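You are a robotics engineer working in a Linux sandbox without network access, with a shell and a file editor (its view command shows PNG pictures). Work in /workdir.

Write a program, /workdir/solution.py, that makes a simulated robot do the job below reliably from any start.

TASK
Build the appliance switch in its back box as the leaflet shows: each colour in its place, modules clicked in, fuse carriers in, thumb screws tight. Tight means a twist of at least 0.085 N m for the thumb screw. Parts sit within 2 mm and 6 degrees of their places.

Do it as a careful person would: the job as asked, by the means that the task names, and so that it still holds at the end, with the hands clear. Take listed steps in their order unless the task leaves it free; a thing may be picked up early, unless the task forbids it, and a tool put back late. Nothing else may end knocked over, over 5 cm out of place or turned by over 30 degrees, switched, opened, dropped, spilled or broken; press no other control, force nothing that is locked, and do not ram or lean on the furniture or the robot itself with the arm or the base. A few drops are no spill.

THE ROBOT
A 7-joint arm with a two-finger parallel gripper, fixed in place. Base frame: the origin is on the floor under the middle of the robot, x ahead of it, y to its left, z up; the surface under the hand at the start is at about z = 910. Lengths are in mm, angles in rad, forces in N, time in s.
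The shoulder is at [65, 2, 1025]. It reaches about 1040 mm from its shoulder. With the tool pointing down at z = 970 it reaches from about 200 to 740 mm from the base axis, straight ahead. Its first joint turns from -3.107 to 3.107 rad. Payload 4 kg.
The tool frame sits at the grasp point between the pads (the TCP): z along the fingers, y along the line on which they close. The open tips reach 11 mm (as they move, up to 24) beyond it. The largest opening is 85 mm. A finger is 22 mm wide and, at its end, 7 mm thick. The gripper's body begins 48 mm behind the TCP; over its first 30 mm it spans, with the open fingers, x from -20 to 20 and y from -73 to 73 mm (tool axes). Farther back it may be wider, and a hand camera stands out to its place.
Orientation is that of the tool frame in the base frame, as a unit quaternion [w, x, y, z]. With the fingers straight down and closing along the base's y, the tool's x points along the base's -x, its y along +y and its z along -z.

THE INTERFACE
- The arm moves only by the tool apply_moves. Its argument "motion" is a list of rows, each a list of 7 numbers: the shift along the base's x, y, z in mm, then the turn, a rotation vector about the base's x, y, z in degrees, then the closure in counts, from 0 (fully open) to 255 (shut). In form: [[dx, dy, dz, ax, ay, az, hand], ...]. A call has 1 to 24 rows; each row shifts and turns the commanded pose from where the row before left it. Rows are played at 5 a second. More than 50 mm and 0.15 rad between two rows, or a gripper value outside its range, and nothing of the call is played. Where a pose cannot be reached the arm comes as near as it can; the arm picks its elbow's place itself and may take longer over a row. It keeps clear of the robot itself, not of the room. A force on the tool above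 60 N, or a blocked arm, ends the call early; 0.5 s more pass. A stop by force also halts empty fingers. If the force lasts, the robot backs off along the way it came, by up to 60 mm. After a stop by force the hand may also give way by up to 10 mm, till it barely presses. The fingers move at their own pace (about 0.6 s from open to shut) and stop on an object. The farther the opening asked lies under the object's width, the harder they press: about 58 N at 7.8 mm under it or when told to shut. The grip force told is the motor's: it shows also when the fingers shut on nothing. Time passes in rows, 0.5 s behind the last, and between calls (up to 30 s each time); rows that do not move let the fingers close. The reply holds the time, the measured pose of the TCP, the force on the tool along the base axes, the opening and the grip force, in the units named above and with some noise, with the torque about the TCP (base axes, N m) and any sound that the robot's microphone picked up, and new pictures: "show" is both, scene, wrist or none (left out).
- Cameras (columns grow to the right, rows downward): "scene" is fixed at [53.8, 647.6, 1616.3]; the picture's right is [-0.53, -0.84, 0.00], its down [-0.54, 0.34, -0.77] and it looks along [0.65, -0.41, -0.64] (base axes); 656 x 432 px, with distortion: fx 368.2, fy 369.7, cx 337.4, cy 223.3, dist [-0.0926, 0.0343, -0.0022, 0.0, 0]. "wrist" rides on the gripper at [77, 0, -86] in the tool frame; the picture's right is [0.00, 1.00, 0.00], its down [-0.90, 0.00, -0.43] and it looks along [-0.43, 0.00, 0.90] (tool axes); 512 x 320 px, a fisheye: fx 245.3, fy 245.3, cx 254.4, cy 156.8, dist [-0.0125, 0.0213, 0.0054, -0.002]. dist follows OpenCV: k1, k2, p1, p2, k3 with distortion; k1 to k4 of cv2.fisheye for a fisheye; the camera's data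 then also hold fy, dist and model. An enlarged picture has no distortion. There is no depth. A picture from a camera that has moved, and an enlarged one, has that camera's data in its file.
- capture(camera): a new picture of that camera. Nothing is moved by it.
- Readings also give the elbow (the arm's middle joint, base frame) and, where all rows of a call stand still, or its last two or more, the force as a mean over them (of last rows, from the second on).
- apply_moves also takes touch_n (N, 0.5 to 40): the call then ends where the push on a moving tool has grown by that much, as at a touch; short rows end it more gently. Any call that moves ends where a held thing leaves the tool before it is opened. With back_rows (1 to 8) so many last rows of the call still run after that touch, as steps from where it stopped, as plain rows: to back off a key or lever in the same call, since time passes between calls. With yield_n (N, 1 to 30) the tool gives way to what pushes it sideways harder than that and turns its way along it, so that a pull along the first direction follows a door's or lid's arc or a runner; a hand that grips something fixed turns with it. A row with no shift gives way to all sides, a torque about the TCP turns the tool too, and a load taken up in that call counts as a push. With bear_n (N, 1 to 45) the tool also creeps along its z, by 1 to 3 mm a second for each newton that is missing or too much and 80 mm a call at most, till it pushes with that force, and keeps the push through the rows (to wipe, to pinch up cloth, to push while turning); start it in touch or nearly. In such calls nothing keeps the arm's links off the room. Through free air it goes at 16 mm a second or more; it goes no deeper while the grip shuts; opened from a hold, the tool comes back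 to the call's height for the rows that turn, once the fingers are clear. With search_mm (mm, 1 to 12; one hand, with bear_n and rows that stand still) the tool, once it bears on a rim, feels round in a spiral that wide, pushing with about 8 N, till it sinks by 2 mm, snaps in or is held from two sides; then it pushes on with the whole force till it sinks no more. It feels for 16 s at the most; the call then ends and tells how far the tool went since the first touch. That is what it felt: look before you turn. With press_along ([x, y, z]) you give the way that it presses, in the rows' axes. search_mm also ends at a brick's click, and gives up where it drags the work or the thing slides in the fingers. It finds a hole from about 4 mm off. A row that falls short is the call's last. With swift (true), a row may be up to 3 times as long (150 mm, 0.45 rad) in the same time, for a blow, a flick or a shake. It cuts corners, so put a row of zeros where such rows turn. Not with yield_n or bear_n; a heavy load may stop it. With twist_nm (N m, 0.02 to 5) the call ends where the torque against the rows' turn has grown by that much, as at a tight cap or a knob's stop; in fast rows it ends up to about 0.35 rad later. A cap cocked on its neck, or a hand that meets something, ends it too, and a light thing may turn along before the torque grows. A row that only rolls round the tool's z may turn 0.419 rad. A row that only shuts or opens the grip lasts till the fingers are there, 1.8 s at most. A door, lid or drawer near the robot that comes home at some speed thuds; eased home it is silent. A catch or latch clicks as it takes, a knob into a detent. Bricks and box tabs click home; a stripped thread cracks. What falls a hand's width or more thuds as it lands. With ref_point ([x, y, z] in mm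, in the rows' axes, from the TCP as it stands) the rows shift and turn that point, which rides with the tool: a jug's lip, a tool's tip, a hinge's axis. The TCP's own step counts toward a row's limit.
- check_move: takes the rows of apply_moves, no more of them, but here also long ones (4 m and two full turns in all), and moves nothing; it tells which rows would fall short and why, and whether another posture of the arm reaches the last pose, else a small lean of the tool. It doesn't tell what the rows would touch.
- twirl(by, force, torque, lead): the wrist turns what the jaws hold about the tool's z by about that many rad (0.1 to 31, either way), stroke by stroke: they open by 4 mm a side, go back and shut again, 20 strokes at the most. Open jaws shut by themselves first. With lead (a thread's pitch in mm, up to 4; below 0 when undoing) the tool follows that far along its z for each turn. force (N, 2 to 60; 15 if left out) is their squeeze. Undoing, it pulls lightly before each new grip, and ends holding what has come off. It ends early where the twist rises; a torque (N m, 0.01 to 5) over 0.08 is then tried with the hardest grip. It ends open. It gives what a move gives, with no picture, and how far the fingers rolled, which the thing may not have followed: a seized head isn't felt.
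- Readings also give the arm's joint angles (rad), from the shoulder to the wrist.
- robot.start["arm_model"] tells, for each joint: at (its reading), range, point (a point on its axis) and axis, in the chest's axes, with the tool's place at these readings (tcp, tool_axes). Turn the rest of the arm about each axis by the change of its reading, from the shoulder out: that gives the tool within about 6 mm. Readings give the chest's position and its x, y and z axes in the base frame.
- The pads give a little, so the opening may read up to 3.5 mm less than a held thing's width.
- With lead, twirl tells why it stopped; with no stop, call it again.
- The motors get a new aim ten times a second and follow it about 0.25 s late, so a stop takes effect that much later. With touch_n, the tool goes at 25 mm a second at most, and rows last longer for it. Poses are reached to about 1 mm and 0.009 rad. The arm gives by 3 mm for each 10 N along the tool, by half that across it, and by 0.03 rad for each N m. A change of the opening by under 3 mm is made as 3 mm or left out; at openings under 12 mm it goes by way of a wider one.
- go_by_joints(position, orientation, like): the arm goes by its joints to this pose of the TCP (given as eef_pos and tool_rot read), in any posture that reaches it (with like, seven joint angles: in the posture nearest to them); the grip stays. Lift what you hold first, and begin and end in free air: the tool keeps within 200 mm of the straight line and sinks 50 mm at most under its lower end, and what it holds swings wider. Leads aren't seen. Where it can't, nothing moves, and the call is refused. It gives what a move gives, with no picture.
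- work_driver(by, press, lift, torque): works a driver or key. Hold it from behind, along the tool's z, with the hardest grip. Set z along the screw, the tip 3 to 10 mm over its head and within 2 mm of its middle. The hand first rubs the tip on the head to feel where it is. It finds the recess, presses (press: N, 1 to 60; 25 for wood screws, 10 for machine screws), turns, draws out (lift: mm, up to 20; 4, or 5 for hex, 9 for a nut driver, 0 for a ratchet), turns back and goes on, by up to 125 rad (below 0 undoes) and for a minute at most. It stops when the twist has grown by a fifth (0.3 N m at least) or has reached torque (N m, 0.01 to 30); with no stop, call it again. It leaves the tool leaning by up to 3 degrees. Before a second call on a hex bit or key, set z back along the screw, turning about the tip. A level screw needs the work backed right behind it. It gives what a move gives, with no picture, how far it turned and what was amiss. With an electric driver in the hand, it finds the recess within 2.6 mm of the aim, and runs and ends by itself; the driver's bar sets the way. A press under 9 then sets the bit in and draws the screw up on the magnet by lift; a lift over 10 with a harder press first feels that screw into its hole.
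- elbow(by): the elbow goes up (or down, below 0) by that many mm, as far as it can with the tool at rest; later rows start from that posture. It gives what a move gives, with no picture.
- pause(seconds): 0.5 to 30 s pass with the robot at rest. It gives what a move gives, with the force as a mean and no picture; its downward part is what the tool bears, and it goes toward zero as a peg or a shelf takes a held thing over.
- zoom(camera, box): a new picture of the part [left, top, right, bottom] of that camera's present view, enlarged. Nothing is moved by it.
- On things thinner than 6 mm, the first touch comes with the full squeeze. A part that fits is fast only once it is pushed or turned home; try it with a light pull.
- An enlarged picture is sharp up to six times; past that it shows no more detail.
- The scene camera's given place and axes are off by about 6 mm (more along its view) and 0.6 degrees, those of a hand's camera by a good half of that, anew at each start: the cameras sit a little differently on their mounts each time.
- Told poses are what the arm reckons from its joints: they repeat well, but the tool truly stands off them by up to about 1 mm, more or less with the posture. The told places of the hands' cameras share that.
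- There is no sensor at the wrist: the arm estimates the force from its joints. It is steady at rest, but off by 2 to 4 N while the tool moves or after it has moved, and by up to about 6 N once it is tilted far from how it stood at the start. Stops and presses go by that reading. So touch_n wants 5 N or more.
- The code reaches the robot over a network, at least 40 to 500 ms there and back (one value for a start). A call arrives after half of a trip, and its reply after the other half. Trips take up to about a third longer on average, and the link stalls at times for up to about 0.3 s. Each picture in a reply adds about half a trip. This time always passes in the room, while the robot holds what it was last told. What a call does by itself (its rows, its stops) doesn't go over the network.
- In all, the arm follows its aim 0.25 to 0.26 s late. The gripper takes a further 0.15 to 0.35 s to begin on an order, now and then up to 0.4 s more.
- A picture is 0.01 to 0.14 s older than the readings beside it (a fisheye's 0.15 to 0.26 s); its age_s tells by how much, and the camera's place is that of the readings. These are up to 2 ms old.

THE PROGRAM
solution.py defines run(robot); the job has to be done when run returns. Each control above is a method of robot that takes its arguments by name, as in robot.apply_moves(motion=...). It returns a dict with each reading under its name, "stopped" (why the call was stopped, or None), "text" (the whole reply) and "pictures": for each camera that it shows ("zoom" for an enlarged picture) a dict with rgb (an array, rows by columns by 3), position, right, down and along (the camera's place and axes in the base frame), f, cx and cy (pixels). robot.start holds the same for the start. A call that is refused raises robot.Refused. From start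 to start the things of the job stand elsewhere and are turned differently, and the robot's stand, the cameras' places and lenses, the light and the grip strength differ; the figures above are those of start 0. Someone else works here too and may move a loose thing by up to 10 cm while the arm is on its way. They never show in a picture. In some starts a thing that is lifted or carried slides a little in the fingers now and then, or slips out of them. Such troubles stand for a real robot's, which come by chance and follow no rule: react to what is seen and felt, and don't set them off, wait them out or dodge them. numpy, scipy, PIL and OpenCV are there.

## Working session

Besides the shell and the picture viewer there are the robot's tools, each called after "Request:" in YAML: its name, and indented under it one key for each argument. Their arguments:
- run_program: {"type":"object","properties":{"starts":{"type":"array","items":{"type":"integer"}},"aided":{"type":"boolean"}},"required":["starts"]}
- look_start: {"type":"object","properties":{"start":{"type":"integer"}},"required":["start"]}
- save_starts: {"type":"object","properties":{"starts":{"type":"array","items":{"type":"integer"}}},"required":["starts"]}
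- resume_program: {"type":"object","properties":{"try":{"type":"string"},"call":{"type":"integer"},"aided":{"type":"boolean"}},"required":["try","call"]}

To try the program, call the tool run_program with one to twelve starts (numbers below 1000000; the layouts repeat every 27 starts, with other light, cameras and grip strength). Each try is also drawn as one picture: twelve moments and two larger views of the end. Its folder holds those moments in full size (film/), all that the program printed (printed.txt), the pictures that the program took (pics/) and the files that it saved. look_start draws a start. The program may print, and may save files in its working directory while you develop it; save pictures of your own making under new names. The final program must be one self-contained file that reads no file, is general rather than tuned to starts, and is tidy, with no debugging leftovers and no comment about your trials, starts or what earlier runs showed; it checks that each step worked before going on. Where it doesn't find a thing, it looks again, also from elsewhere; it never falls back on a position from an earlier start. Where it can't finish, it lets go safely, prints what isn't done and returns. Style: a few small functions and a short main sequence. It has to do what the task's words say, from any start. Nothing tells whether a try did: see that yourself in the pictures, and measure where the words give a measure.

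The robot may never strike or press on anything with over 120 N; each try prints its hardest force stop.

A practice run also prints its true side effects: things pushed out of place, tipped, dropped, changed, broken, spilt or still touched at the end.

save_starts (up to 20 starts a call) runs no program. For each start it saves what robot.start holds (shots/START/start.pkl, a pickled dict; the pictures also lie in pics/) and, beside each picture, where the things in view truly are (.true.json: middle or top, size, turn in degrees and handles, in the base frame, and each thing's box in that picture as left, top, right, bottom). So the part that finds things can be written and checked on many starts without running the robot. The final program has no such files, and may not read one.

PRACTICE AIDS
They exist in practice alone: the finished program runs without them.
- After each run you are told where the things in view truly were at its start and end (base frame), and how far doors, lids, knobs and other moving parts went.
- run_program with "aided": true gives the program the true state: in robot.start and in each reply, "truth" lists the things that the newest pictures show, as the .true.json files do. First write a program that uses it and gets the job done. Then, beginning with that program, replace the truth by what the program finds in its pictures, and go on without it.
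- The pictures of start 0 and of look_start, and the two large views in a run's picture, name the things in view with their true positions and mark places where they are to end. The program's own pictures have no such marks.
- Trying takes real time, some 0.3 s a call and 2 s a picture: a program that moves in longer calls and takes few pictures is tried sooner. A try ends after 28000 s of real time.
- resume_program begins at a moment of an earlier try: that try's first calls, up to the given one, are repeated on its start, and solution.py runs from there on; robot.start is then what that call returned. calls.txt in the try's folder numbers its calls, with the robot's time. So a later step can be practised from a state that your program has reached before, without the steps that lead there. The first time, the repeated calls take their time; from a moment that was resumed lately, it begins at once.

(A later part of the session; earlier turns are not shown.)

Request:
run_program:
  starts: [108,109,110,111,112,113,114,115,116,119,120,121]
  aided: true

```text
start 108: the program ran to its end; ended at 2132 s after 735 calls; force stops 0; side effects: none; picture: runs/024_start108/film.png
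truly, at the start (base frame, mm): grid frame middle [455.0, -44.0, 914.0], turned 7.0 degrees; grid frame middle [606.0, 0.0, 914.0], turned -119.0 degrees; fuse carrier middle [507.0, 324.0, 922.0], turned -101.0 degrees; fuse carrier middle [562.0, 427.0, 922.0], turned -71.0 degrees; fuse carrier middle [498.0, 414.0, 922.0], turned 50.0 degrees; fuse carrier middle [604.0, 470.0, 922.0], turned 12.0 degrees; face plate middle [443.0, -185.0, 936.0], turned -90.0 degrees; red switch module middle [395.0, 443.0, 923.0], turned -43.0 degrees; fuse module middle [360.0, 71.0, 923.0], turned -37.0 degrees; blue switch module middle [596.0, 355.0, 923.0], turned 116.0 degrees; fuse module middle [564.0, 233.0, 923.0], turned -36.0 degrees; green switch module middle [464.0, 480.0, 923.0], turned 85.0 degrees; fuse module middle [588.0, 121.0, 923.0], turned -173.0 degrees; yellow switch module middle [407.0, 345.0, 923.0], turned -31.0 degrees; fuse module middle [442.0, 240.0, 923.0], turned 148.0 degrees; thumb screw middle [490.0, -75.0, 917.0], turned -83.0 degrees
truly, at the end (base frame, mm): fuse carrier middle [510.0, 114.0, 974.0], turned -90.0 degrees; fuse carrier middle [448.0, 114.0, 974.0], turned -90.0 degrees; fuse carrier middle [448.0, 57.0, 974.0], turned 90.0 degrees; fuse carrier middle [510.0, 58.0, 974.0], turned 90.0 degrees; face plate middle [478.0, 100.0, 964.0], turned -90.0 degrees; red switch module middle [510.0, 142.0, 958.0], turned -90.0 degrees; fuse module middle [510.0, 58.0, 956.0], turned -90.0 degrees; blue switch module middle [510.0, 86.0, 958.0], turned -90.0 degrees; fuse module middle [448.0, 58.0, 956.0], turned -90.0 degrees; green switch module middle [448.0, 142.0, 958.0], turned -90.0 degrees; fuse module middle [510.0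, 114.0, 956.0], turned -90.0 degrees; yellow switch module middle [448.0, 86.0, 958.0], turned -90.0 degrees; fuse module middle [448.0, 114.0, 956.0], turned -90.0 degrees; thumb screw middle [478.0, 160.0, 970.0], turned 177.0 degrees; thumb screw middle [478.0, 39.0, 970.0], turned -67.0 degrees; leaflet middle [788.0, 59.0, 1043.0], turned -90.0 degrees

start 109: the simulator could not run this start; take another

start 110: the program ran to its end; ended at 2807 s after 1181 calls; force stops 0; side effects: none; picture: runs/024_start110/film.png
truly, at the start (base frame, mm): grid frame middle [500.0, 11.0, 914.0], turned 4.0 degrees; grid frame middle [673.0, -40.0, 914.0], turned 16.0 degrees; fuse carrier middle [412.0, 157.0, 922.0], turned 147.0 degrees; fuse carrier middle [406.0, 357.0, 922.0], turned -146.0 degrees; fuse carrier middle [448.0, 462.0, 922.0], turned 90.0 degrees; fuse carrier middle [640.0, 129.0, 922.0], turned -110.0 degrees; face plate middle [493.0, -135.0, 936.0], turned -90.0 degrees; red switch module middle [602.0, 509.0, 923.0], turned -80.0 degrees; fuse module middle [669.0, 336.0, 923.0], turned 106.0 degrees; blue switch module middle [424.0, 258.0, 923.0], turned 44.0 degrees; fuse module middle [645.0, 242.0, 923.0], turned -121.0 degrees; green switch module middle [511.0, 491.0, 923.0], turned 60.0 degrees; fuse module middle [517.0, 415.0, 923.0], turned -75.0 degrees; yellow switch module middle [521.0, 323.0, 923.0], turned -152.0 degrees; fuse module middle [596.0, 325.0, 923.0], turned 15.0 degrees; thumb screw middle [397.0, -105.0, 917.0], turned 95.0 degrees
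truly, at the end (base frame, mm): fuse carrier middle [412.0, 157.0, 922.0], turned 147.0 degrees; fuse carrier middle [406.0, 357.0, 922.0], turned -146.0 degrees; fuse carrier middle [448.0, 462.0, 922.0], turned 90.0 degrees; fuse carrier middle [640.0, 129.0, 922.0], turned -110.0 degrees; face plate middle [529.0, 150.0, 964.0], turned -89.0 degrees; red switch module middle [560.0, 192.0, 958.0], turned -90.0 degrees; fuse module middle [498.0, 164.0, 956.0], turned -90.0 degrees; blue switch module middle [560.0, 136.0, 958.0], turned -90.0 degrees; fuse module middle [560.0, 164.0, 956.0], turned -90.0 degrees; green switch module middle [498.0, 192.0, 958.0], turned -90.0 degrees; fuse module middle [498.0, 108.0, 956.0], turned -90.0 degrees; yellow switch module middle [498.0, 136.0, 958.0], turned -90.0 degrees; fuse module middle [560.0, 108.0, 956.0], turned -90.0 degrees; thumb screw middle [525.0, 74.0, 935.0], turned 95.0 degrees; thumb screw middle [528.0, 211.0, 970.0], turned -14.0 degrees; leaflet middle [838.0, 273.0, 1043.0], turned -90.0 degrees
Stopped, as the thumb screw lay where it could not be gripped. Not fitted: thumb screw, fuse carrier, fuse carrier, fuse carrier, fuse carrier

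start 111: the simulator could not run this start; take another

start 112: the program ran to its end; ended at 2297 s after 788 calls; force stops 0; side effects: none; picture: runs/024_start112/film.png
truly, at the start (base frame, mm): grid frame middle [464.0, 19.0, 914.0], turned 8.0 degrees; grid frame middle [623.0, 15.0, 914.0], turned 12.0 degrees; fuse carrier middle [557.0, 444.0, 922.0], turned -43.0 degrees; fuse carrier middle [679.0, 317.0, 922.0], turned 159.0 degrees; fuse carrier middle [615.0, 423.0, 922.0], turned -136.0 degrees; fuse carrier middle [769.0, 480.0, 922.0], turned -10.0 degrees; face plate middle [493.0, -135.0, 936.0], turned -90.0 degrees; red switch module middle [420.0, 387.0, 923.0], turned 156.0 degrees; fuse module middle [643.0, 160.0, 923.0], turned -132.0 degrees; blue switch module middle [567.0, 501.0, 923.0], turned 63.0 degrees; fuse module middle [657.0, 235.0, 923.0], turned 75.0 degrees; green switch module middle [606.0, 303.0, 923.0], turned -128.0 degrees; fuse module middle [414.0, 316.0, 923.0], turned 58.0 degrees; yellow switch module middle [513.0, 315.0, 923.0], turned 21.0 degrees; fuse module middle [673.0, 389.0, 923.0], turned 62.0 degrees; thumb screw middle [651.0, -126.0, 917.0], turned -34.0 degrees
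truly, at the end (base frame, mm): fuse carrier middle [498.0, 163.0, 974.0], turned 90.0 degrees; fuse carrier middle [560.0, 164.0, 974.0], turned 90.0 degrees; fuse carrier middle [560.0, 108.0, 974.0], turned -90.0 degrees; fuse carrier middle [498.0, 108.0, 974.0], turned -91.0 degrees; face plate middle [529.0, 150.0, 964.0], turned -90.0 degrees; red switch module middle [560.0, 192.0, 958.0], turned -90.0 degrees; fuse module middle [560.0, 164.0, 956.0], turned -90.0 degrees; blue switch module middle [560.0, 136.0, 958.0], turned -90.0 degrees; fuse module middle [560.0, 108.0, 956.0], turned -90.0 degrees; green switch module middle [498.0, 192.0, 958.0], turned -90.0 degrees; fuse module middle [498.0, 164.0, 956.0], turned -90.0 degrees; yellow switch module middle [498.0, 136.0, 958.0], turned -90.0 degrees; fuse module middle [498.0, 108.0, 956.0], turned -90.0 degrees; thumb screw middle [528.0, 89.0, 970.0], turned -87.0 degrees; thumb screw middle [528.0, 210.0, 970.0], turned 54.0 degrees; leaflet middle [865.0, 132.0, 1043.0], turned -90.0 degrees

start 113: the program ran to its end; ended at 1645 s after 640 calls; force stops 0; side effects: none; picture: runs/024_start113/film.png
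truly, at the start (base frame, mm): grid frame middle [629.0, -133.0, 914.0], turned -10.0 degrees; grid frame middle [802.0, -222.0, 914.0], turned 173.0 degrees; fuse carrier middle [749.0, 139.0, 922.0], turned -45.0 degrees; fuse carrier middle [470.0, 300.0, 922.0], turned 106.0 degrees; fuse carrier middle [483.0, 342.0, 922.0], turned 51.0 degrees; fuse carrier middle [550.0, 133.0, 922.0], turned -25.0 degrees; face plate middle [543.0, -285.0, 936.0], turned -90.0 degrees; red switch module middle [456.0, -123.0, 923.0], turned 8.0 degrees; fuse module middle [716.0, -26.0, 923.0], turned 43.0 degrees; blue switch module middle [657.0, 130.0, 923.0], turned 12.0 degrees; fuse module middle [565.0, 349.0, 923.0], turned -122.0 degrees; green switch module middle [727.0, 290.0, 923.0], turned 88.0 degrees; fuse module middle [818.0, 319.0, 923.0], turned 138.0 degrees; yellow switch module middle [635.0, 328.0, 923.0], turned -27.0 degrees; fuse module middle [638.0, 210.0, 923.0], turned 112.0 degrees; thumb screw middle [731.0, -90.0, 917.0], turned 21.0 degrees
truly, at the end (base frame, mm): grid frame middle [610.0, 0.0, 956.0], turned -90.0 degrees; grid frame middle [548.0, 0.0, 956.0], turned 90.0 degrees; fuse carrier middle [749.0, 139.0, 922.0], turned -45.0 degrees; fuse carrier middle [470.0, 300.0, 922.0], turned 106.0 degrees; fuse carrier middle [483.0, 342.0, 922.0], turned 51.0 degrees; fuse carrier middle [550.0, 133.0, 922.0], turned -25.0 degrees; face plate middle [544.0, -286.0, 938.0], turned -90.0 degrees; red switch module middle [609.0, 42.0, 958.0], turned -90.0 degrees; fuse module middle [610.0, 14.0, 956.0], turned -90.0 degrees; blue switch module middle [610.0, -14.0, 958.0], turned -90.0 degrees; fuse module middle [548.0, 14.0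, 956.0], turned -90.0 degrees; green switch module middle [547.0, 42.0, 958.0], turned -90.0 degrees; fuse module middle [548.0, -42.0, 956.0], turned -90.0 degrees; yellow switch module middle [548.0, -14.0, 958.0], turned -90.0 degrees; fuse module middle [610.0, -42.0, 956.0], turned -90.0 degrees; thumb screw middle [731.0, -90.0, 917.0], turned 21.0 degrees
Stopped, as no face plate was found. Not fitted: face plate, thumb screw, thumb screw, fuse carrier, fuse carrier, fuse carrier, fuse carrier

start 114: the program ran to its end; ended at 1197 s after 547 calls; force stops 0; side effects: none; picture: runs/024_start114/film.png
truly, at the start (base frame, mm): grid frame middle [516.0, -239.0, 914.0], turned 29.0 degrees; grid frame middle [729.0, -160.0, 914.0], turned -104.0 degrees; fuse carrier middle [461.0, -122.0, 922.0], turned -5.0 degrees; fuse carrier middle [523.0, 69.0, 922.0], turned 151.0 degrees; fuse carrier middle [519.0, 120.0, 922.0], turned 11.0 degrees; fuse carrier middle [784.0, 222.0, 922.0], turned -19.0 degrees; face plate middle [543.0, -335.0, 936.0], turned -90.0 degrees; red switch module middle [662.0, 298.0, 923.0], turned 93.0 degrees; fuse module middle [456.0, -26.0, 923.0], turned -59.0 degrees; blue switch module middle [664.0, 199.0, 923.0], turned -19.0 degrees; fuse module middle [644.0, 122.0, 923.0], turned 48.0 degrees; green switch module middle [554.0, 301.0, 923.0], turned -18.0 degrees; fuse module middle [728.0, -44.0, 923.0], turned 62.0 degrees; yellow switch module middle [731.0, 64.0, 923.0], turned -102.0 degrees; fuse module middle [552.0, 197.0, 923.0], turned -90.0 degrees; thumb screw middle [720.0, -292.0, 917.0], turned -35.0 degrees
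truly, at the end (base frame, mm): grid frame middle [547.0, -50.0, 956.0], turned 90.0 degrees; grid frame middle [610.0, -50.0, 956.0], turned -90.0 degrees; fuse carrier middle [461.0, -122.0, 922.0], turned -5.0 degrees; fuse carrier middle [523.0, 69.0, 922.0], turned 151.0 degrees; fuse carrier middle [519.0, 120.0, 922.0], turned 11.0 degrees; fuse carrier middle [784.0, 222.0, 922.0], turned -19.0 degrees; face plate middle [543.0, -335.0, 936.0], turned -90.0 degrees; red switch module middle [610.0, -8.0, 958.0], turned -90.0 degrees; fuse module middle [610.0, -92.0, 956.0], turned -90.0 degrees; blue switch module middle [609.0, -64.0, 958.0], turned -90.0 degrees; fuse module middle [547.0, -36.0, 956.0], turned -90.0 degrees; green switch module middle [547.0, -8.0, 958.0], turned -90.0 degrees; fuse module middle [610.0, -36.0, 956.0], turned -90.0 degrees; yellow switch module middle [546.0, -64.0, 958.0], turned -90.0 degrees; fuse module middle [547.0, -92.0, 956.0], turned 90.0 degrees; thumb screw middle [720.0, -292.0, 917.0], turned -35.0 degrees
Stopped, as test over. Not fitted: face plate, thumb screw, thumb screw, fuse carrier, fuse carrier, fuse carrier, fuse carrier

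start 115: the simulator could not run this start; take another

start 116: the program ran to its end; ended at 2009 s after 739 calls; force stops 0; side effects: none; picture: runs/024_start116/film.png
truly, at the start (base frame, mm): grid frame middle [541.0, -165.0, 914.0], turned -22.0 degrees; grid frame middle [713.0, -136.0, 914.0], turned -8.0 degrees; fuse carrier middle [753.0, -55.0, 922.0], turned 9.0 degrees; fuse carrier middle [506.0, 308.0, 922.0], turned -2.0 degrees; fuse carrier middle [682.0, 191.0, 922.0], turned -72.0 degrees; fuse carrier middle [605.0, 154.0, 922.0], turned 101.0 degrees; face plate middle [543.0, -285.0, 936.0], turned -90.0 degrees; red switch module middle [740.0, 30.0, 923.0], turned 106.0 degrees; fuse module middle [770.0, 283.0, 923.0], turned 163.0 degrees; blue switch module middle [562.0, 216.0, 923.0], turned 48.0 degrees; fuse module middle [622.0, 316.0, 923.0], turned 154.0 degrees; green switch module middle [637.0, 245.0, 923.0], turned 164.0 degrees; fuse module middle [479.0, 380.0, 923.0], turned -122.0 degrees; yellow switch module middle [478.0, 206.0, 923.0], turned 40.0 degrees; fuse module middle [557.0, 362.0, 923.0], turned 101.0 degrees; thumb screw middle [660.0, -132.0, 922.0], turned 74.0 degrees
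truly, at the end (base frame, mm): grid frame middle [547.0, 0.0, 956.0], turned 91.0 degrees; grid frame middle [610.0, 0.0, 956.0], turned 90.0 degrees; fuse carrier middle [757.0, -58.0, 922.0], turned 0.0 degrees; fuse carrier middle [506.0, 308.0, 922.0], turned -2.0 degrees; fuse carrier middle [682.0, 191.0, 922.0], turned -72.0 degrees; fuse carrier middle [605.0, 154.0, 922.0], turned 101.0 degrees; face plate middle [543.0, -285.0, 936.0], turned -90.0 degrees; red switch module middle [610.0, 42.0, 958.0], turned -90.0 degrees; fuse module middle [610.0, -42.0, 956.0], turned 90.0 degrees; blue switch module middle [610.0, -14.0, 958.0], turned -90.0 degrees; fuse module middle [610.0, 14.0, 956.0], turned -90.0 degrees; green switch module middle [547.0, 42.0, 958.0], turned -90.0 degrees; fuse module middle [479.0, 380.0, 923.0], turned -122.0 degrees; yellow switch module middle [548.0, -14.0, 958.0], turned -90.0 degrees; fuse module middle [544.0, 14.0, 968.0], turned -89.0 degrees; thumb screw middle [699.0, -124.0, 917.0], turned -142.0 degrees
Stopped, as the fuse module lay where it could not be gripped. Not fitted: fuse module, fuse module, face plate, thumb screw, thumb screw, fuse carrier, fuse carrier, fuse carrier, fuse carrier

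start 119: the program ran to its end; ended at 2087 s after 678 calls; force stops 0; side effects: none; picture: runs/024_start119/film.png
truly, at the start (base frame, mm): grid frame middle [540.0, -139.0, 914.0], turned -4.0 degrees; grid frame middle [734.0, -161.0, 914.0], turned 3.0 degrees; fuse carrier middle [751.0, -30.0, 922.0], turned -52.0 degrees; fuse carrier middle [696.0, 176.0, 922.0], turned 108.0 degrees; fuse carrier middle [734.0, 114.0, 922.0], turned -172.0 degrees; fuse carrier middle [614.0, 122.0, 922.0], turned -125.0 degrees; face plate middle [543.0, -285.0, 936.0], turned -90.0 degrees; red switch module middle [721.0, 278.0, 923.0], turned 117.0 degrees; fuse module middle [532.0, 359.0, 923.0], turned 176.0 degrees; blue switch module middle [508.0, 180.0, 923.0], turned -150.0 degrees; fuse module middle [631.0, 182.0, 923.0], turned -13.0 degrees; green switch module middle [627.0, 292.0, 923.0], turned -6.0 degrees; fuse module middle [462.0, 61.0, 923.0], turned -162.0 degrees; yellow switch module middle [740.0, 355.0, 923.0], turned -97.0 degrees; fuse module middle [537.0, 276.0, 923.0], turned 30.0 degrees; thumb screw middle [727.0, -175.0, 919.0], turned 61.0 degrees
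truly, at the end (base frame, mm): fuse carrier middle [749.0, -40.0, 922.0], turned -56.0 degrees; fuse carrier middle [734.0, 114.0, 922.0], turned -172.0 degrees; fuse carrier middle [614.0, 122.0, 922.0], turned -125.0 degrees; face plate middle [579.0, 0.0, 964.0], turned -90.0 degrees; red switch module middle [610.0, 42.0, 958.0], turned -90.0 degrees; fuse module middle [548.0, -42.0, 956.0], turned -90.0 degrees; blue switch module middle [610.0, -14.0, 958.0], turned -91.0 degrees; fuse module middle [610.0, -42.0, 956.0], turned -90.0 degrees; green switch module middle [548.0, 42.0, 958.0], turned -91.0 degrees; fuse module middle [610.0, 14.0, 956.0], turned -90.0 degrees; yellow switch module middle [548.0, -14.0, 958.0], turned -90.0 degrees; fuse module middle [548.0, 14.0, 956.0], turned -90.0 degrees; thumb screw middle [579.0, 26.0, 975.0], turned -20.0 degrees; thumb screw middle [578.0, 60.0, 970.0], turned 76.0 degrees; top right new kitchen units drawer middle [675.0, -103.0, 778.0], slid to 0.0 (shut 0.0, open 475.0); leaflet middle [920.0, 64.0, 1043.0], turned -90.0 degrees
truly, parts that move: top right new kitchen units drawer slides from 0 (shut) to 475 (open) mm: 0 at the start, 0 to 0 on the way, 0 at the end
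Stopped, as the thumb screw lay where it could not be gripped. Not fitted: thumb screw, fuse carrier, fuse carrier, fuse carrier, fuse carrier

start 120: the program ran to its end; ended at 2568 s after 987 calls; force stops 0; side effects: grid carrier on the floor; picture: runs/024_start120/film.png
truly, at the start (base frame, mm): grid frame middle [459.0, -59.0, 914.0], turned -177.0 degrees; grid frame middle [725.0, -156.0, 914.0], turned -42.0 degrees; fuse carrier middle [735.0, 75.0, 922.0], turned 148.0 degrees; fuse carrier middle [423.0, 289.0, 922.0], turned 3.0 degrees; fuse carrier middle [606.0, 288.0, 922.0], turned 158.0 degrees; fuse carrier middle [638.0, 204.0, 922.0], turned 119.0 degrees; face plate middle [493.0, -185.0, 936.0], turned -90.0 degrees; red switch module middle [691.0, 138.0, 923.0], turned 16.0 degrees; fuse module middle [669.0, 356.0, 923.0], turned 171.0 degrees; blue switch module middle [461.0, 225.0, 923.0], turned -167.0 degrees; fuse module middle [512.0, 420.0, 923.0], turned -136.0 degrees; green switch module middle [487.0, 528.0, 923.0], turned -79.0 degrees; fuse module middle [473.0, 305.0, 923.0], turned 134.0 degrees; yellow switch module middle [625.0, 451.0, 923.0], turned 41.0 degrees; fuse module middle [696.0, 256.0, 923.0], turned 156.0 degrees; thumb screw middle [601.0, -255.0, 917.0], turned 114.0 degrees
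truly, at the end (base frame, mm): fuse carrier middle [559.0, 58.0, 974.0], turned 90.0 degrees; fuse carrier middle [498.0, 113.0, 974.0], turned 90.0 degrees; fuse carrier middle [559.0, 113.0, 974.0], turned -90.0 degrees; face plate middle [529.0, 99.0, 964.0], turned 90.0 degrees; red switch module middle [559.0, 142.0, 958.0], turned -90.0 degrees; fuse module middle [498.0, 114.0, 956.0], turned -90.0 degrees; blue switch module middle [560.0, 86.0, 958.0], turned -90.0 degrees; fuse module middle [498.0, 58.0, 956.0], turned -90.0 degrees; green switch module middle [498.0, 142.0, 958.0], turned -90.0 degrees; fuse module middle [560.0, 58.0, 956.0], turned -90.0 degrees; yellow switch module middle [498.0, 86.0, 958.0], turned -90.0 degrees; fuse module middle [560.0, 114.0, 956.0], turned -90.0 degrees; thumb screw middle [528.0, 39.0, 970.0], turned 34.0 degrees; thumb screw middle [528.0, 160.0, 970.0], turned -71.0 degrees; leaflet middle [872.0, 144.0, 1043.0], turned -88.0 degrees
Stopped, as no fuse carrier was found. Not fitted: fuse carrier

start 121: the program ran to its end; ended at 2341 s after 743 calls; force stops 0; side effects: none; picture: runs/024_start121/film.png
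truly, at the start (base frame, mm): grid frame middle [551.0, -159.0, 914.0], turned 0.0 degrees; grid frame middle [704.0, -199.0, 914.0], turned -2.0 degrees; fuse carrier middle [463.0, -23.0, 922.0], turned 88.0 degrees; fuse carrier middle [530.0, 145.0, 922.0], turned 122.0 degrees; fuse carrier middle [701.0, 224.0, 922.0], turned -177.0 degrees; fuse carrier middle [583.0, 140.0, 922.0], turned -57.0 degrees; face plate middle [543.0, -285.0, 936.0], turned -90.0 degrees; red switch module middle [530.0, 337.0, 923.0], turned 134.0 degrees; fuse module middle [746.0, 120.0, 923.0], turned -16.0 degrees; blue switch module middle [597.0, 218.0, 923.0], turned 34.0 degrees; fuse module middle [510.0, 223.0, 923.0], turned -117.0 degrees; green switch module middle [451.0, 328.0, 923.0], turned -91.0 degrees; fuse module middle [721.0, 32.0, 923.0], turned -94.0 degrees; yellow switch module middle [456.0, 129.0, 923.0], turned 18.0 degrees; fuse module middle [722.0, 341.0, 923.0], turned 45.0 degrees; thumb screw middle [782.0, -358.0, 917.0], turned 152.0 degrees
truly, at the end (base frame, mm): fuse carrier middle [609.0, -42.0, 974.0], turned -90.0 degrees; fuse carrier middle [549.0, 14.0, 974.0], turned -90.0 degrees; fuse carrier middle [548.0, -42.0, 974.0], turned 90.0 degrees; fuse carrier middle [609.0, 13.0, 974.0], turned -90.0 degrees; face plate middle [578.0, 0.0, 964.0], turned -90.0 degrees; red switch module middle [610.0, 42.0, 958.0], turned -90.0 degrees; fuse module middle [610.0, -42.0, 956.0], turned -90.0 degrees; blue switch module middle [610.0, -14.0, 958.0], turned -90.0 degrees; fuse module middle [548.0, 14.0, 956.0], turned -90.0 degrees; green switch module middle [548.0, 42.0, 958.0], turned -90.0 degrees; fuse module middle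 [610.0, 14.0, 956.0], turned -90.0 degrees; yellow switch module middle [548.0, -14.0, 958.0], turned -90.0 degrees; fuse module middle [548.0, -42.0, 956.0], turned -90.0 degrees; thumb screw middle [578.0, -60.0, 970.0], turned 160.0 degrees; thumb screw middle [578.0, 61.0, 970.0], turned 95.0 degrees; leaflet middle [910.0, 91.0, 1043.0], turned -85.0 degrees
```

```bash
cd /workdir; for s in 108 110 112 113 114 116 119 120 121; do echo "== $s"; grep -E "TROUBLE|INJECT|\] (  fallen|nudge)" runs/024_start$s/log.txt | sed -e 's/the move was stopped: stopped.*held thing left the tool.*/LEFT/; s/m 0.00 s 0.00//' | grep -v "TROUBLE LEFT" | cut -c1-175 | head -22; done
```

```text
== 108
[65 139s] TROUBLE the grid frame could not be gripped 
[353 726s] INJECT 10 face plate [-0.08  0.06 90.97]
[355 732s] TROUBLE the move was stopped: the held thing left the tool 
[362 743s]   fallen face plate [ 0.1  1.3 54.2] up [-0. -0.  1.]   | face p err [0.  1.2 0.4]
[383 825s] INJECT 11 thumb screw [30.41 25.65 95.95]
[385 832s] TROUBLE the move was stopped: the held thing left the tool 
[474 1214s] INJECT 12 thumb screw [60.83  0.76 87.15]
[476 1219s] TROUBLE the move was stopped: the held thing left the tool 
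[484 1239s]   fallen thumb screw [60.3 -0.9 64.7] up [-0.  -0.1  1. ]   | thumb  err [  -0.8 -120.     5. ]
[518 1527s] INJECT 13 fuse carrier [-14.34  31.31 102.16]
[520 1532s] TROUBLE the move was stopped: the held thing left the tool 
[528 1554s]   fallen fuse carrier [-14.   31.8  68.7] up [-0.  -0.8  0.6]  ([0.25, -0.09], 0.45) | fuse c err [-0.5  0.5  0.9]
[582 1691s] INJECT 14 fuse carrier [41.82 31.37 95.51]
[584 1698s] TROUBLE the move was stopped: the held thing left the tool 
[591 1714s]   fallen fuse carrier [42.6 34.2 70.3] up [0.  0.4 0.9]  ([0.25, 0.1], 0.46) | fuse c err [0.2 0.9 0.6]
[658 1901s] INJECT 15 fuse carrier [-14.02 -31.12 112.85]
[660 1908s] TROUBLE the move was stopped: the held thing left the tool 
[667 1920s]   fallen fuse carrier [-13.8 -29.3  68.5] up [-0.  -0.7  0.7]  ([0.26, -0.08], 0.47) | fuse c err [-0.6  1.   0.8]
[723 2078s] INJECT 16 fuse carrier [ 42.13 -30.94  95.5 ]
[725 2085s] TROUBLE the move was stopped: the held thing left the tool 
[732 2097s]   fallen fuse carrier [ 42.2 -29.5  64.5] up [0. 0. 1.]  ([0.16, -0.0], 0.42) | fuse c err [0.4 0.9 0.8]
== 110
[393 807s] INJECT 10 face plate [ 0.14 -0.03 90.95]
[395 813s] TROUBLE the move was stopped: the held thing left the tool 
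[402 825s]   fallen face plate [ 0.4  1.5 52.9] up [-0.  0.  1.]   | face p err [1.  0.6 0.1]
[431 891s] INJECT 11 thumb screw [78.51 37.72 96.45]
[433 897s] TROUBLE the move was stopped: the held thing left the tool 
[480 1021s] TROUBLE the thumb screw is not where it was 
[488 1044s]   fallen thumb screw [-42.6  -5.3  63.5] up [-0.  1.  0.]   | thumb  err [125.9 298.6  57.7]
[555 1373s] INJECT 12 thumb screw [81.51 16.96 87.12]
[557 1380s] TROUBLE the move was stopped: the held thing left the tool 
[596 1440s]   fallen thumb screw [82.7 -3.8 22.6] up [-0.1  1.   0.1]   | thumb  err [-0.1  0.3 -1.1]
[604 1465s] nudge thumb screw [82.7 -3.8 22.6] up [0.  1.  0.1]   | thumb  err [-0.1  0.3 -1.1] [45.3  77.77 -0.  ] 39.0 3.72
[609 1481s] TROUBLE the thumb screw lay where it could not be gripped 
[649 1546s]   fallen thumb screw [82.5 -3.8 22.6] up [-0.2  1.   0.1]   | thumb  err [-0.1  0.5 -1.1]
[657 1587s] nudge thumb screw [82.5 -3.8 22.6] up [0.  1.  0.1]   | thumb  err [-0.1  0.5 -1.1] [45.3  77.77 -0.  ] 39.0 3.4
[662 1603s] TROUBLE the thumb screw lay where it could not be gripped 
[702 1675s]   fallen thumb screw [80.  -1.2 32.4] up [ 0.6 -0.8 -0.1]   | thumb  err [ 2.6 -3.   8.6]
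[710 1704s] nudge thumb screw [80.  -1.2 32.4] up [-0.   1.  -0.1]   | thumb  err [ 2.6 -3.   8.6] [30.2  51.85 -0.  ] 41.0 -19.52
[715 1723s] TROUBLE the thumb screw lay where it could not be gripped 
[763 1835s]   fallen thumb screw [80.3 -0.3 34.3] up [-0.5 -0.9 -0.2]   | thumb  err [ 3.4 -3.3 10.5]
[771 1866s] nudge thumb screw [80.3 -0.3 34.3] up [-0.   1.  -0.2]   | thumb  err [ 3.4 -3.3 10.5] [30.2  51.85 -0.  ] 41.0 -15.22
[776 1880s] TROUBLE the thumb screw lay where it could not be gripped 
[820 1976s]   fallen thumb screw [77.4 -3.2 27.4] up [ 0.9 -0.4  0.2]   | thumb  err [ 0.6 -0.4  3.6]
== 112
[378 859s] INJECT 11 thumb screw [32.78 48.73 96.5 ]
[380 869s] TROUBLE the move was stopped: the held thing left the tool 
[387 887s]   fallen thumb screw [49.6 70.7 64.7] up [0.1 1.  0. ]   | thumb  err [-52.1 225.9  57.6]
[452 1248s] INJECT 12 thumb screw [61.05  1.19 87.4 ]
[454 1253s] TROUBLE the move was stopped: the held thing left the tool 
[462 1274s]   fallen thumb screw [60.3 -0.4 63.9] up [-0. -0.  1.]   | thumb  err [-0.2  0.1 -1.1]
[488 1547s] INJECT 13 fuse carrier [36.29 55.74 92.49]
[490 1554s] TROUBLE the move was stopped: the held thing left the tool 
[558 1705s] INJECT 14 fuse carrier [-44.95  34.06 103.04]
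[560 1711s] TROUBLE the move was stopped: the held thing left the tool 
[567 1727s]   fallen fuse carrier [-30.7  38.2  74.5] up [ 0.6  0.  -0.8]  ([0.14, -0.01], 0.16) | fuse c err [ 0.3 -0.9  0.4]
[633 1901s] INJECT 15 fuse carrier [-13.93 -31.5   95.5 ]
[635 1908s] TROUBLE the move was stopped: the held thing left the tool 
[642 1924s]   fallen fuse carrier [-14.  -29.2  68.8] up [-0.   0.7  0.7]  ([0.21, 0.12], 0.45) | fuse c err [-0.1 -0.7  0.7]
[702 2086s] INJECT 16 fuse carrier [ 41.77 -30.78 103.11]
[704 2093s] TROUBLE the move was stopped: the held thing left the tool 
[711 2106s]   fallen fuse carrier [ 58.6 -30.3  67.7] up [ 0.9  0.  -0.4]  ([-0.32, -0.05], 0.97) | fuse c err [-0.1 -0.3 -0.4]
[759 2236s] TROUBLE the fuse carrier does not go in 
== 113
[219 453s]   fallen yellow switch [ 14.1 -34.3  61.4] up [0.  0.2 1. ]  (1.0, 192, 0.79, 0.49) | yellow err [-0.3 -0.2  0. ]
[443 961s] TROUBLE no face plate was found 
[509 1184s] TROUBLE no face plate was found 
[575 1416s] TROUBLE no face plate was found 
[639 1641s] TROUBLE no face plate was found 
== 114
[72 138s] INJECT 0 grid frame [28.21 60.96 71.16]
[74 143s] TROUBLE the move was stopped: the held thing left the tool 
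[81 151s]   fallen grid frame [26.8 61.5 53.5] up [-0. -0.  1.]   | grid f err [ 0.7  0.4 -0.1]
[125 254s] INJECT 1 grid frame [ 43.74 -33.79  71.87]
[127 259s] TROUBLE the move was stopped: the held thing left the tool 
[134 268s]   fallen grid frame [ 44.1 -36.4  53.5] up [ 0. -0.  1.]   | grid f err [-0.2 -0.2 -0.1]
[202 413s] INJECT 3 blue switch [-77.19  20.06 111.43]
[204 419s] TROUBLE the move was stopped: the held thing left the tool 
[247 490s]   fallen blue switch [-332.9 -141.5   12.2] up [ 1.  -0.   0.1]  (0.85, 192) | blue s err [ 0.9 -0.3 -0.4]
[341 703s] INJECT 5 yellow switch [ 14.04 -31.01 101.41]
[343 708s] TROUBLE the move was stopped: the held thing left the tool 
[351 721s]   fallen yellow switch [ 13.8 -33.5  62.3] up [0.  0.1 1. ]  (1.0, 192, 0.83, 0.55) | yellow err [ 0.6  0.2 -0.3]
[412 886s] INJECT 7 fuse module [-0.44 27.59 98.89]
[414 892s] TROUBLE the move was stopped: the held thing left the tool 
[421 904s]   fallen fuse module [-25.2  27.4  76.6] up [ 1.  -0.   0.2]  (0.03, 192) | fuse m err [0.5 0.3 0. ]
[502 1113s] INJECT 9 fuse module [-78.77 -26.44  99.13]
[504 1121s] TROUBLE the move was stopped: the held thing left the tool 
== 116
[105 255s] INJECT 0 grid frame [59.69 69.92 68.18]
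[107 261s] TROUBLE the move was stopped: the held thing left the tool 
[115 272s]   fallen grid frame [ 61.2 132.2  13.1] up [ 0.1 -0.2  1. ]   | grid f err [-0.4  0.7  0.3]
[163 382s] INJECT 1 grid frame [ 76.09 -27.35  69.35]
[165 388s] TROUBLE the move was stopped: the held thing left the tool 
[172 397s]   fallen grid frame [119.5 -22.6  30.7] up [0.3 0.3 0.9]   | grid f err [-0.5  1.   0.9]
[253 576s] INJECT 3 blue switch [-32.33  12.12 100.69]
[255 582s] TROUBLE the move was stopped: the held thing left the tool 
[338 749s] INJECT 5 yellow switch [-32.93 -33.57 101.32]
[340 758s] TROUBLE the move was stopped: the held thing left the tool 
[411 994s] TROUBLE no yellow switch was found 
[418 1006s]   fallen yellow switch [-11.  -58.4  70.6] up [0.4 0.9 0.2]  (0.44, 23) | yellow err [-0.7  0.6 -0.2]
[524 1260s] INJECT 7 fuse module [-52.65  -2.13  99.32]
[526 1269s] TROUBLE the move was stopped: the held thing left the tool 
[533 1278s]   fallen fuse module [-56.   -1.5  68. ] up [0.1 0.  1. ]  (0.0, 192) | fuse m err [-0.7  0.4  0.2]
[613 1470s]   fallen fuse module [-13.7 -33.5  56.7] up [-0.   0.5  0.8]  (0.0, 192) | fuse m err [-0.8  0.3 -0.2]
[613 1470s] nudge fuse module [-13.7 -33.5  56.7] up [-0.   0.5  0.8]  (0.0, 192) | fuse m err [-0.8  0.3 -0.2] [  0.23 -60.     0.  ] -208.53 17.0
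[618 1505s] TROUBLE the fuse module lay where it could not be gripped 
[625 1514s]   fallen fuse module [-13.7 -33.3  57. ] up [0.  0.5 0.8]  (0.0, 192) | fuse m err [-0.7  0.2  0.1]
[625 1514s] nudge fuse module [-13.7 -33.3  57. ] up [0.  0.5 0.8]  (0.0, 192) | fuse m err [-0.7  0.2  0.1] [  0.23 -60.     0.  ] -205.27 17.0
[630 1554s] TROUBLE the fuse module lay where it could not be gripped 
[637 1564s]   fallen fuse module [-13.8 -33.3  56.9] up [-0.   0.5  0.8]  (0.0, 192) | fuse m err [-0.7  0.4  0.1]
== 119
[241 581s] TROUBLE the yellow switch slipped out of the fingers 
[461 1126s] INJECT 11 thumb screw [-2.01 70.22 96.07]
[463 1134s] TROUBLE the move was stopped: the held thing left the tool 
[530 1478s] INJECT 12 thumb screw [-50.85 -31.23  96.18]
[532 1485s] TROUBLE the move was stopped: the held thing left the tool 
[539 1499s]   fallen thumb screw [-23.7   3.7  63.8] up [-0.9  0.3  0.2]   | thumb  err [ 0.5 -0.9  0.6]
[539 1499s] nudge thumb screw [-23.7   3.7  63.8] up [0.  1.  0.2]   | thumb  err [ 0.5 -0.9  0.6] [30.    0.15 -0.  ] -51.59 17.0
[544 1529s] TROUBLE the thumb screw lay where it could not be gripped 
[551 1540s]   fallen thumb screw [-26.2  -0.8  65.1] up [-0.8 -0.6  0. ]   | thumb  err [ 0.  -1.3 -0.1]
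[551 1540s] nudge thumb screw [-26.2  -0.8  65.1] up [0. 1. 0.]   | thumb  err [ 0.  -1.3 -0.1] [30.    0.15 -0.  ] -0.33 17.0
[556 1572s] TROUBLE the thumb screw lay where it could not be gripped 
[563 1584s]   fallen thumb screw [-26.4  -0.6  64.6] up [ 0.8 -0.6  0. ]   | thumb  err [ 0.2 -1.1 -0.6]
[563 1584s] nudge thumb screw [-26.4  -0.6  64.6] up [-0.  1.  0.]   | thumb  err [ 0.2 -1.1 -0.6] [30.    0.15 -0.  ] -0.38 17.0
[568 1627s] TROUBLE the thumb screw lay where it could not be gripped 
[575 1638s]   fallen thumb screw [-26.6  -0.3  65. ] up [ 0.8 -0.6 -0. ]   | thumb  err [-0.5 -0.9 -0.2]
[575 1638s] nudge thumb screw [-26.6  -0.3  65. ] up [-0.  1. -0.]   | thumb  err [-0.5 -0.9 -0.2] [30.    0.15 -0.  ] -0.4 17.0
[580 1681s] TROUBLE the thumb screw lay where it could not be gripped 
[587 1693s]   fallen thumb screw [-26.6  -0.5  64.5] up [0.4 0.9 0. ]   | thumb  err [-0.7 -1.  -0.7]
[587 1693s] nudge thumb screw [-26.6  -0.5  64.5] up [0. 1. 0.]   | thumb  err [-0.7 -1.  -0.7] [30.    0.15 -0.  ] -0.27 17.0
[592 1731s] TROUBLE the thumb screw lay where it could not be gripped 
[599 1744s]   fallen thumb screw [-26.7   0.6  65.4] up [-0.8  0.6  0. ]   | thumb  err [-0.6 -0.9  0.2]
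[599 1744s] nudge thumb screw [-26.7   0.6  65.4] up [0. 1. 0.]   | thumb  err [-0.6 -0.9  0.2] [30.    0.15 -0.  ] -0.87 17.0
== 120
[74 154s] TROUBLE the grid frame is not where it was 
[426 915s] INJECT 10 face plate [ 81.55 -10.06  85.22]
[428 920s] TROUBLE the move was stopped: the held thing left the tool 
[435 935s]   fallen face plate [136.9  11.2  28.5] up [0.3 0.  0.9]   | face p err [ 0.3  0.1 -0.1]
[459 1019s] INJECT 11 thumb screw [-45.67  23.36  96.99]
[461 1025s] TROUBLE the move was stopped: the held thing left the tool 
[530 1362s] INJECT 12 thumb screw [75.74 43.61 89.16]
[532 1370s] TROUBLE the move was stopped: the held thing left the tool 
[591 1685s] INJECT 13 fuse carrier [-13.58  31.54  95.5 ]
[593 1691s] TROUBLE the move was stopped: the held thing left the tool 
[600 1706s]   fallen fuse carrier [-13.5  32.6  68.1] up [ 0.  -0.6  0.8]  ([0.17, -0.2], 0.45) | fuse c err [ 0.4 -0.5 -0.6]
[646 1834s] INJECT 14 fuse carrier [48.21 67.53 87.69]
[648 1840s] TROUBLE the move was stopped: the held thing left the tool 
[655 1855s]   fallen fuse carrier [48.3 67.3 70. ] up [-0.  0.  1.]  ([0.3, 0.03], 0.47) | fuse c err [ 0.2 -0.2  0.3]
[678 1917s] INJECT 15 fuse carrier [-81.52 -59.69  92.32]
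[680 1926s] TROUBLE the move was stopped: the held thing left the tool 
[754 2090s] TROUBLE no fuse carrier was found 
[811 2206s] TROUBLE no fuse carrier was found 
[869 2332s] TROUBLE no fuse carrier was found 
[927 2448s] TROUBLE no fuse carrier was found 
[985 2562s] TROUBLE no fuse carrier was found 
== 121
[350 844s] INJECT 10 face plate [ 0.02  0.01 90.98]
[352 850s] TROUBLE the move was stopped: the held thing left the tool 
[359 864s]   fallen face plate [-0.2  2.2 54. ] up [0. 0. 1.]   | face p err [-0.1  0.6  0.5]
[371 926s] INJECT 11 thumb screw [ 58.49 -43.96 111.12]
[373 933s] TROUBLE the move was stopped: the held thing left the tool 
[447 1293s] INJECT 12 thumb screw [-35.92  79.28  79.75]
[449 1302s] TROUBLE the move was stopped: the held thing left the tool 
[511 1636s] INJECT 13 fuse carrier [-14.5   30.51 103.05]
[513 1642s] TROUBLE the move was stopped: the held thing left the tool 
[520 1657s]   fallen fuse carrier [-39.7  60.3  66.3] up [ 1.  -0.3 -0.1]  ([0.3, 0.0], 0.87) | fuse c err [-0.8  0.8 -0.2]
[565 1794s] INJECT 14 fuse carrier [ 37.57  -5.3  102.52]
[567 1800s] TROUBLE the move was stopped: the held thing left the tool 
[574 1814s]   fallen fuse carrier [43.3 21.3 69.7] up [-1.  0.  0.]  ([0.42, -0.02], 0.86) | fuse c err [-0.3  0.   0.3]
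[617 1948s] INJECT 15 fuse carrier [-14.02 -30.4   95.51]
[619 1954s] TROUBLE the move was stopped: the held thing left the tool 
[626 1968s]   fallen fuse carrier [-13.9 -27.2  70.9] up [-0.1  0.4  0.9]  ([0.21, 0.14], 0.41) | fuse c err [ 0.5 -0.5  1.4]
[673 2114s] INJECT 16 fuse carrier [ 23.2  -26.07 112.2 ]
[675 2122s] TROUBLE the move was stopped: the held thing left the tool 
[682 2134s]   fallen fuse carrier [35.8  3.4 70.3] up [-0. -1. -0.]  ([0.25, -0.02], 0.47) | fuse c err [-0.2  0.6  0.8]
[689 2178s] nudge fuse carrier [35.9  3.  70.1] up [-0. -1.  0.] m 0.59 s 0.80 ([0.17, 0.09], 0.64) | fuse c err [ 3.5 -5.5  0.6] [-30.    -0.17  -0.  ] -37.94 17.0
[694 2192s] TROUBLE the fuse carrier lay where it could not be gripped 
[701 2204s]   fallen fuse carrier [15.1 -1.4 70.2] up [-0.  1.  0.]  ([0.24, -0.01], 0.43) | fuse c err [ 0.2 -0.6  0.8]
```

```bash
cd /workdir && ls runs | grep 024; ls runs/024_start109 2>/dev/null | head; grep -n -i "plate" runs/024_start113/log.txt | cut -c1-200 | head -20; awk -F'[][ ]' '$2>=362 && $2<=385' runs/024_start113/log.txt | cut -c1-220
```

```text
024_start108
024_start109
024_start110
024_start111
024_start112
024_start113
024_start114
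024_start115
024_start116
024_start119
024_start120
024_start121
calls.pkl
log.txt
pics
printed.txt
solution.py
states.pkl
59:[31 75s]   seen face plate [284.9 -35.7  26. ] up [-0.  0.  1.] m 0.76 s 0.76  | face p err [-0.1 -0.1  0.6]
67:[33 81s]   seen face plate [284.8 -35.6  25.9] up [0. 0. 1.] m 0.78 s 0.80  | face p err [-0.   0.   0.5]
541:[373 777s] plan face plate [(0, 2, 3.1), (1, 2, 6.0)] 7
543:[375 780s]   seen face plate [285.4 -35.8  25.6] up [-0.  0.  1.] m 0.64 s 0.92  | face p err [-0.2 -0.6  0.2]
547:[377 784s] take face plate 33.4 left 0.79 [-0.27 -0.12  0.74 -0.29  0.07 -0.1 ]
553:[382 790s] rummage face plate 0.0 [ 62.41 -63.38  49.04]
555:[384 792s] rummage face plate 0.0 [-34.91  63.92  48.85]
583:[406 822s] rummage face plate 0.3 [-39.42 245.53  50.86]
591:[411 835s] rummage face plate 0.3 [123.17 243.83  53.76]
599:[416 848s] rummage face plate 0.3 [-234.72  255.91   61.17]
637:[443 961s] TROUBLE no face plate was found 
640:[446 966s] rummage face plate 0.0 [59.71 62.83 48.28]
642:[448 968s] rummage face plate 0.0 [ 4.89 31.21 62.88]
670:[470 1003s] rummage face plate 0.3 [-73.   252.11  61.19]
678:[475 1019s] rummage face plate 0.3 [-37.54 246.03  52.37]
687:[481 1066s] rummage face plate 0.3 [123.47 245.3   55.57]
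727:[509 1184s] TROUBLE no face plate was found 
731:[513 1193s] rummage face plate 0.0 [19.35 46.78 62.56]
733:[515 1195s] rummage face plate 0.0 [ 13.61 -44.92  63.42]
761:[537 1235s] rummage face plate 0.3 [-72.22 251.91  61.23]
[362 758s]    . ('apply_moves', {}, 24) [557.8, 2.3, 1050.7] F [0.3, 3.8, -0.4] op 32.0 q3 0.26 
[363 761s]    . ('apply_moves', {}, 10) [545.8, -42.3, 1027.7] F [-0.7, 1.2, 0.1] op 32.0 q3 0.44 
[364 761s] in hand [0.03 0.34 0.38] [ 0.07 -0.07 -0.02] 0.81
[364 761s] host [-0.22  0.03  0.17 -0.    0.02  0.08] 0.84
[365 762s]    . ('apply_moves', {}, 1) [545.9, -42.6, 1020.0] F [-0.2, -0.8, 1.0] op 32.0 q3 0.43 
[366 764s]    . ('apply_moves', {'touch_n': 6}, 2) [547.0, -41.9, 998.2] F [0.2, 0.1, -5.7] op 32.0 q3 0.43 
[366 764s] touch 11.6 [  0.27  -0.41 -11.6   -0.01  -0.3    0.03]
[367 766s]    . ('apply_moves', {'bear_n': 12, 'press_along': [0, 0, -1]}, 5) [547.6, -42.0, 994.2] F [-1.6, 0.0, 11.0] op 32.0 q3 0.43 
[367 766s] bore 7.6
[368 769s]    . ('apply_moves', {'bear_n': 40, 'press_along': [0, 0, -1]}, 12) [548.1, -41.7, 986.0] F [-6.4, 1.5, 40.6] op 32.0 q3 0.43 heard: snap
[368 769s] pushed -0.6 [ 0.06 -1.52  0.59  0.96 -0.3   0.03] True
[369 770s]    . ('apply_moves', {'bear_n': 2, 'press_along': [0, 0, -1]}, 5) [548.1, -41.7, 986.0] F [2.6, -0.2, 2.4] op 32.0 q3 0.43 
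[369 770s] off middle [-0.38  1.04 -0.43]
[370 772s]    . ('apply_moves', {}, 1) [546.3, -41.3, 984.4] F [1.4, -0.7, 4.1] op 37.2 q3 0.43 
[371 773s]    . ('apply_moves', {}, 4) [545.8, -42.3, 1043.9] F [-1.5, -0.9, -0.2] op 37.2 q3 0.44 
[372 777s]    . ('apply_moves', {}, 14) [572.3, 0.8, 1123.4] F [2.1, -0.7, -0.6] op 85.2 q3 0.12 
[373 777s] stands fuse module [0.08 2.01 0.56 0.76 0.29 0.32] 0.74
[373 777s] DONE 9
[373 777s] plan face plate [(0, 2, 3.1), (1, 2, 6.0)] 7
[374 780s]    . ('apply_moves', {}, 9) [572.9, -299.8, 1017.5] F [0.5, -1.6, -1.2] op 46.4 q3 0.19 
[375 780s]   seen face plate [285.4 -35.8  25.6] up [-0.  0.  1.] m 0.64 s 0.92  | face p err [-0.2 -0.6  0.2]
[375 780s]   seen thumb screw [153.5 -40.3   6.8] up [0. 1. 0.] m 0.54 s 0.67  | thumb  err [-193.   -63.7    0.5]
[376 782s]    . ('apply_moves', {}, 2) [573.9, -300.3, 997.7] F [0.1, -0.7, 1.4] op 38.4 q3 0.18 
[377 784s]    . ('apply_moves', {'touch_n': 7}, 2) [573.5, -299.4, 957.7] F [-3.2, 0.5, 2.1] op 38.4 q3 0.18 
[377 784s] take face plate 33.4 left 0.79 [-0.27 -0.12  0.74 -0.29  0.07 -0.1 ]
[378 785s]    . ('apply_moves', {}, 1) [573.4, -299.8, 958.1] F [-2.2, 1.1, 2.6] op 33.2 q3 0.18 
[379 787s]    . ('apply_moves', {}, 5) [573.4, -299.8, 992.5] F [-1.0, -0.9, -1.6] op 24.8 q3 0.18 
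[379 787s] TROUBLE the move was stopped: stopped in row 5: the held thing left the tool; the commanded pose is now the measured one 
[380 788s]    . ('apply_moves', {}, 4) [573.1, -299.7, 1050.3] F [-0.5, -0.5, -2.6] op 24.4 q3 0.18 
[381 790s]    . ('apply_moves', {}, 9) [572.3, 1.9, 1124.8] F [-0.1, 0.1, 0.4] op 85.2 q3 0.09 
[382 790s] rummage face plate 0.0 [ 62.41 -63.38  49.04]
[383 792s]    . ('apply_moves', {}, 3) [572.2, 2.1, 1124.8] F [0.6, 0.1, -0.2] op 85.2 q3 0.09 
[384 792s] rummage face plate 0.0 [-34.91  63.92  48.85]
[385 794s]    . ('apply_moves', {}, 6) [441.2, 17.5, 1116.0] F [3.6, -0.5, -1.0] op 85.2 q3 0.02 
```

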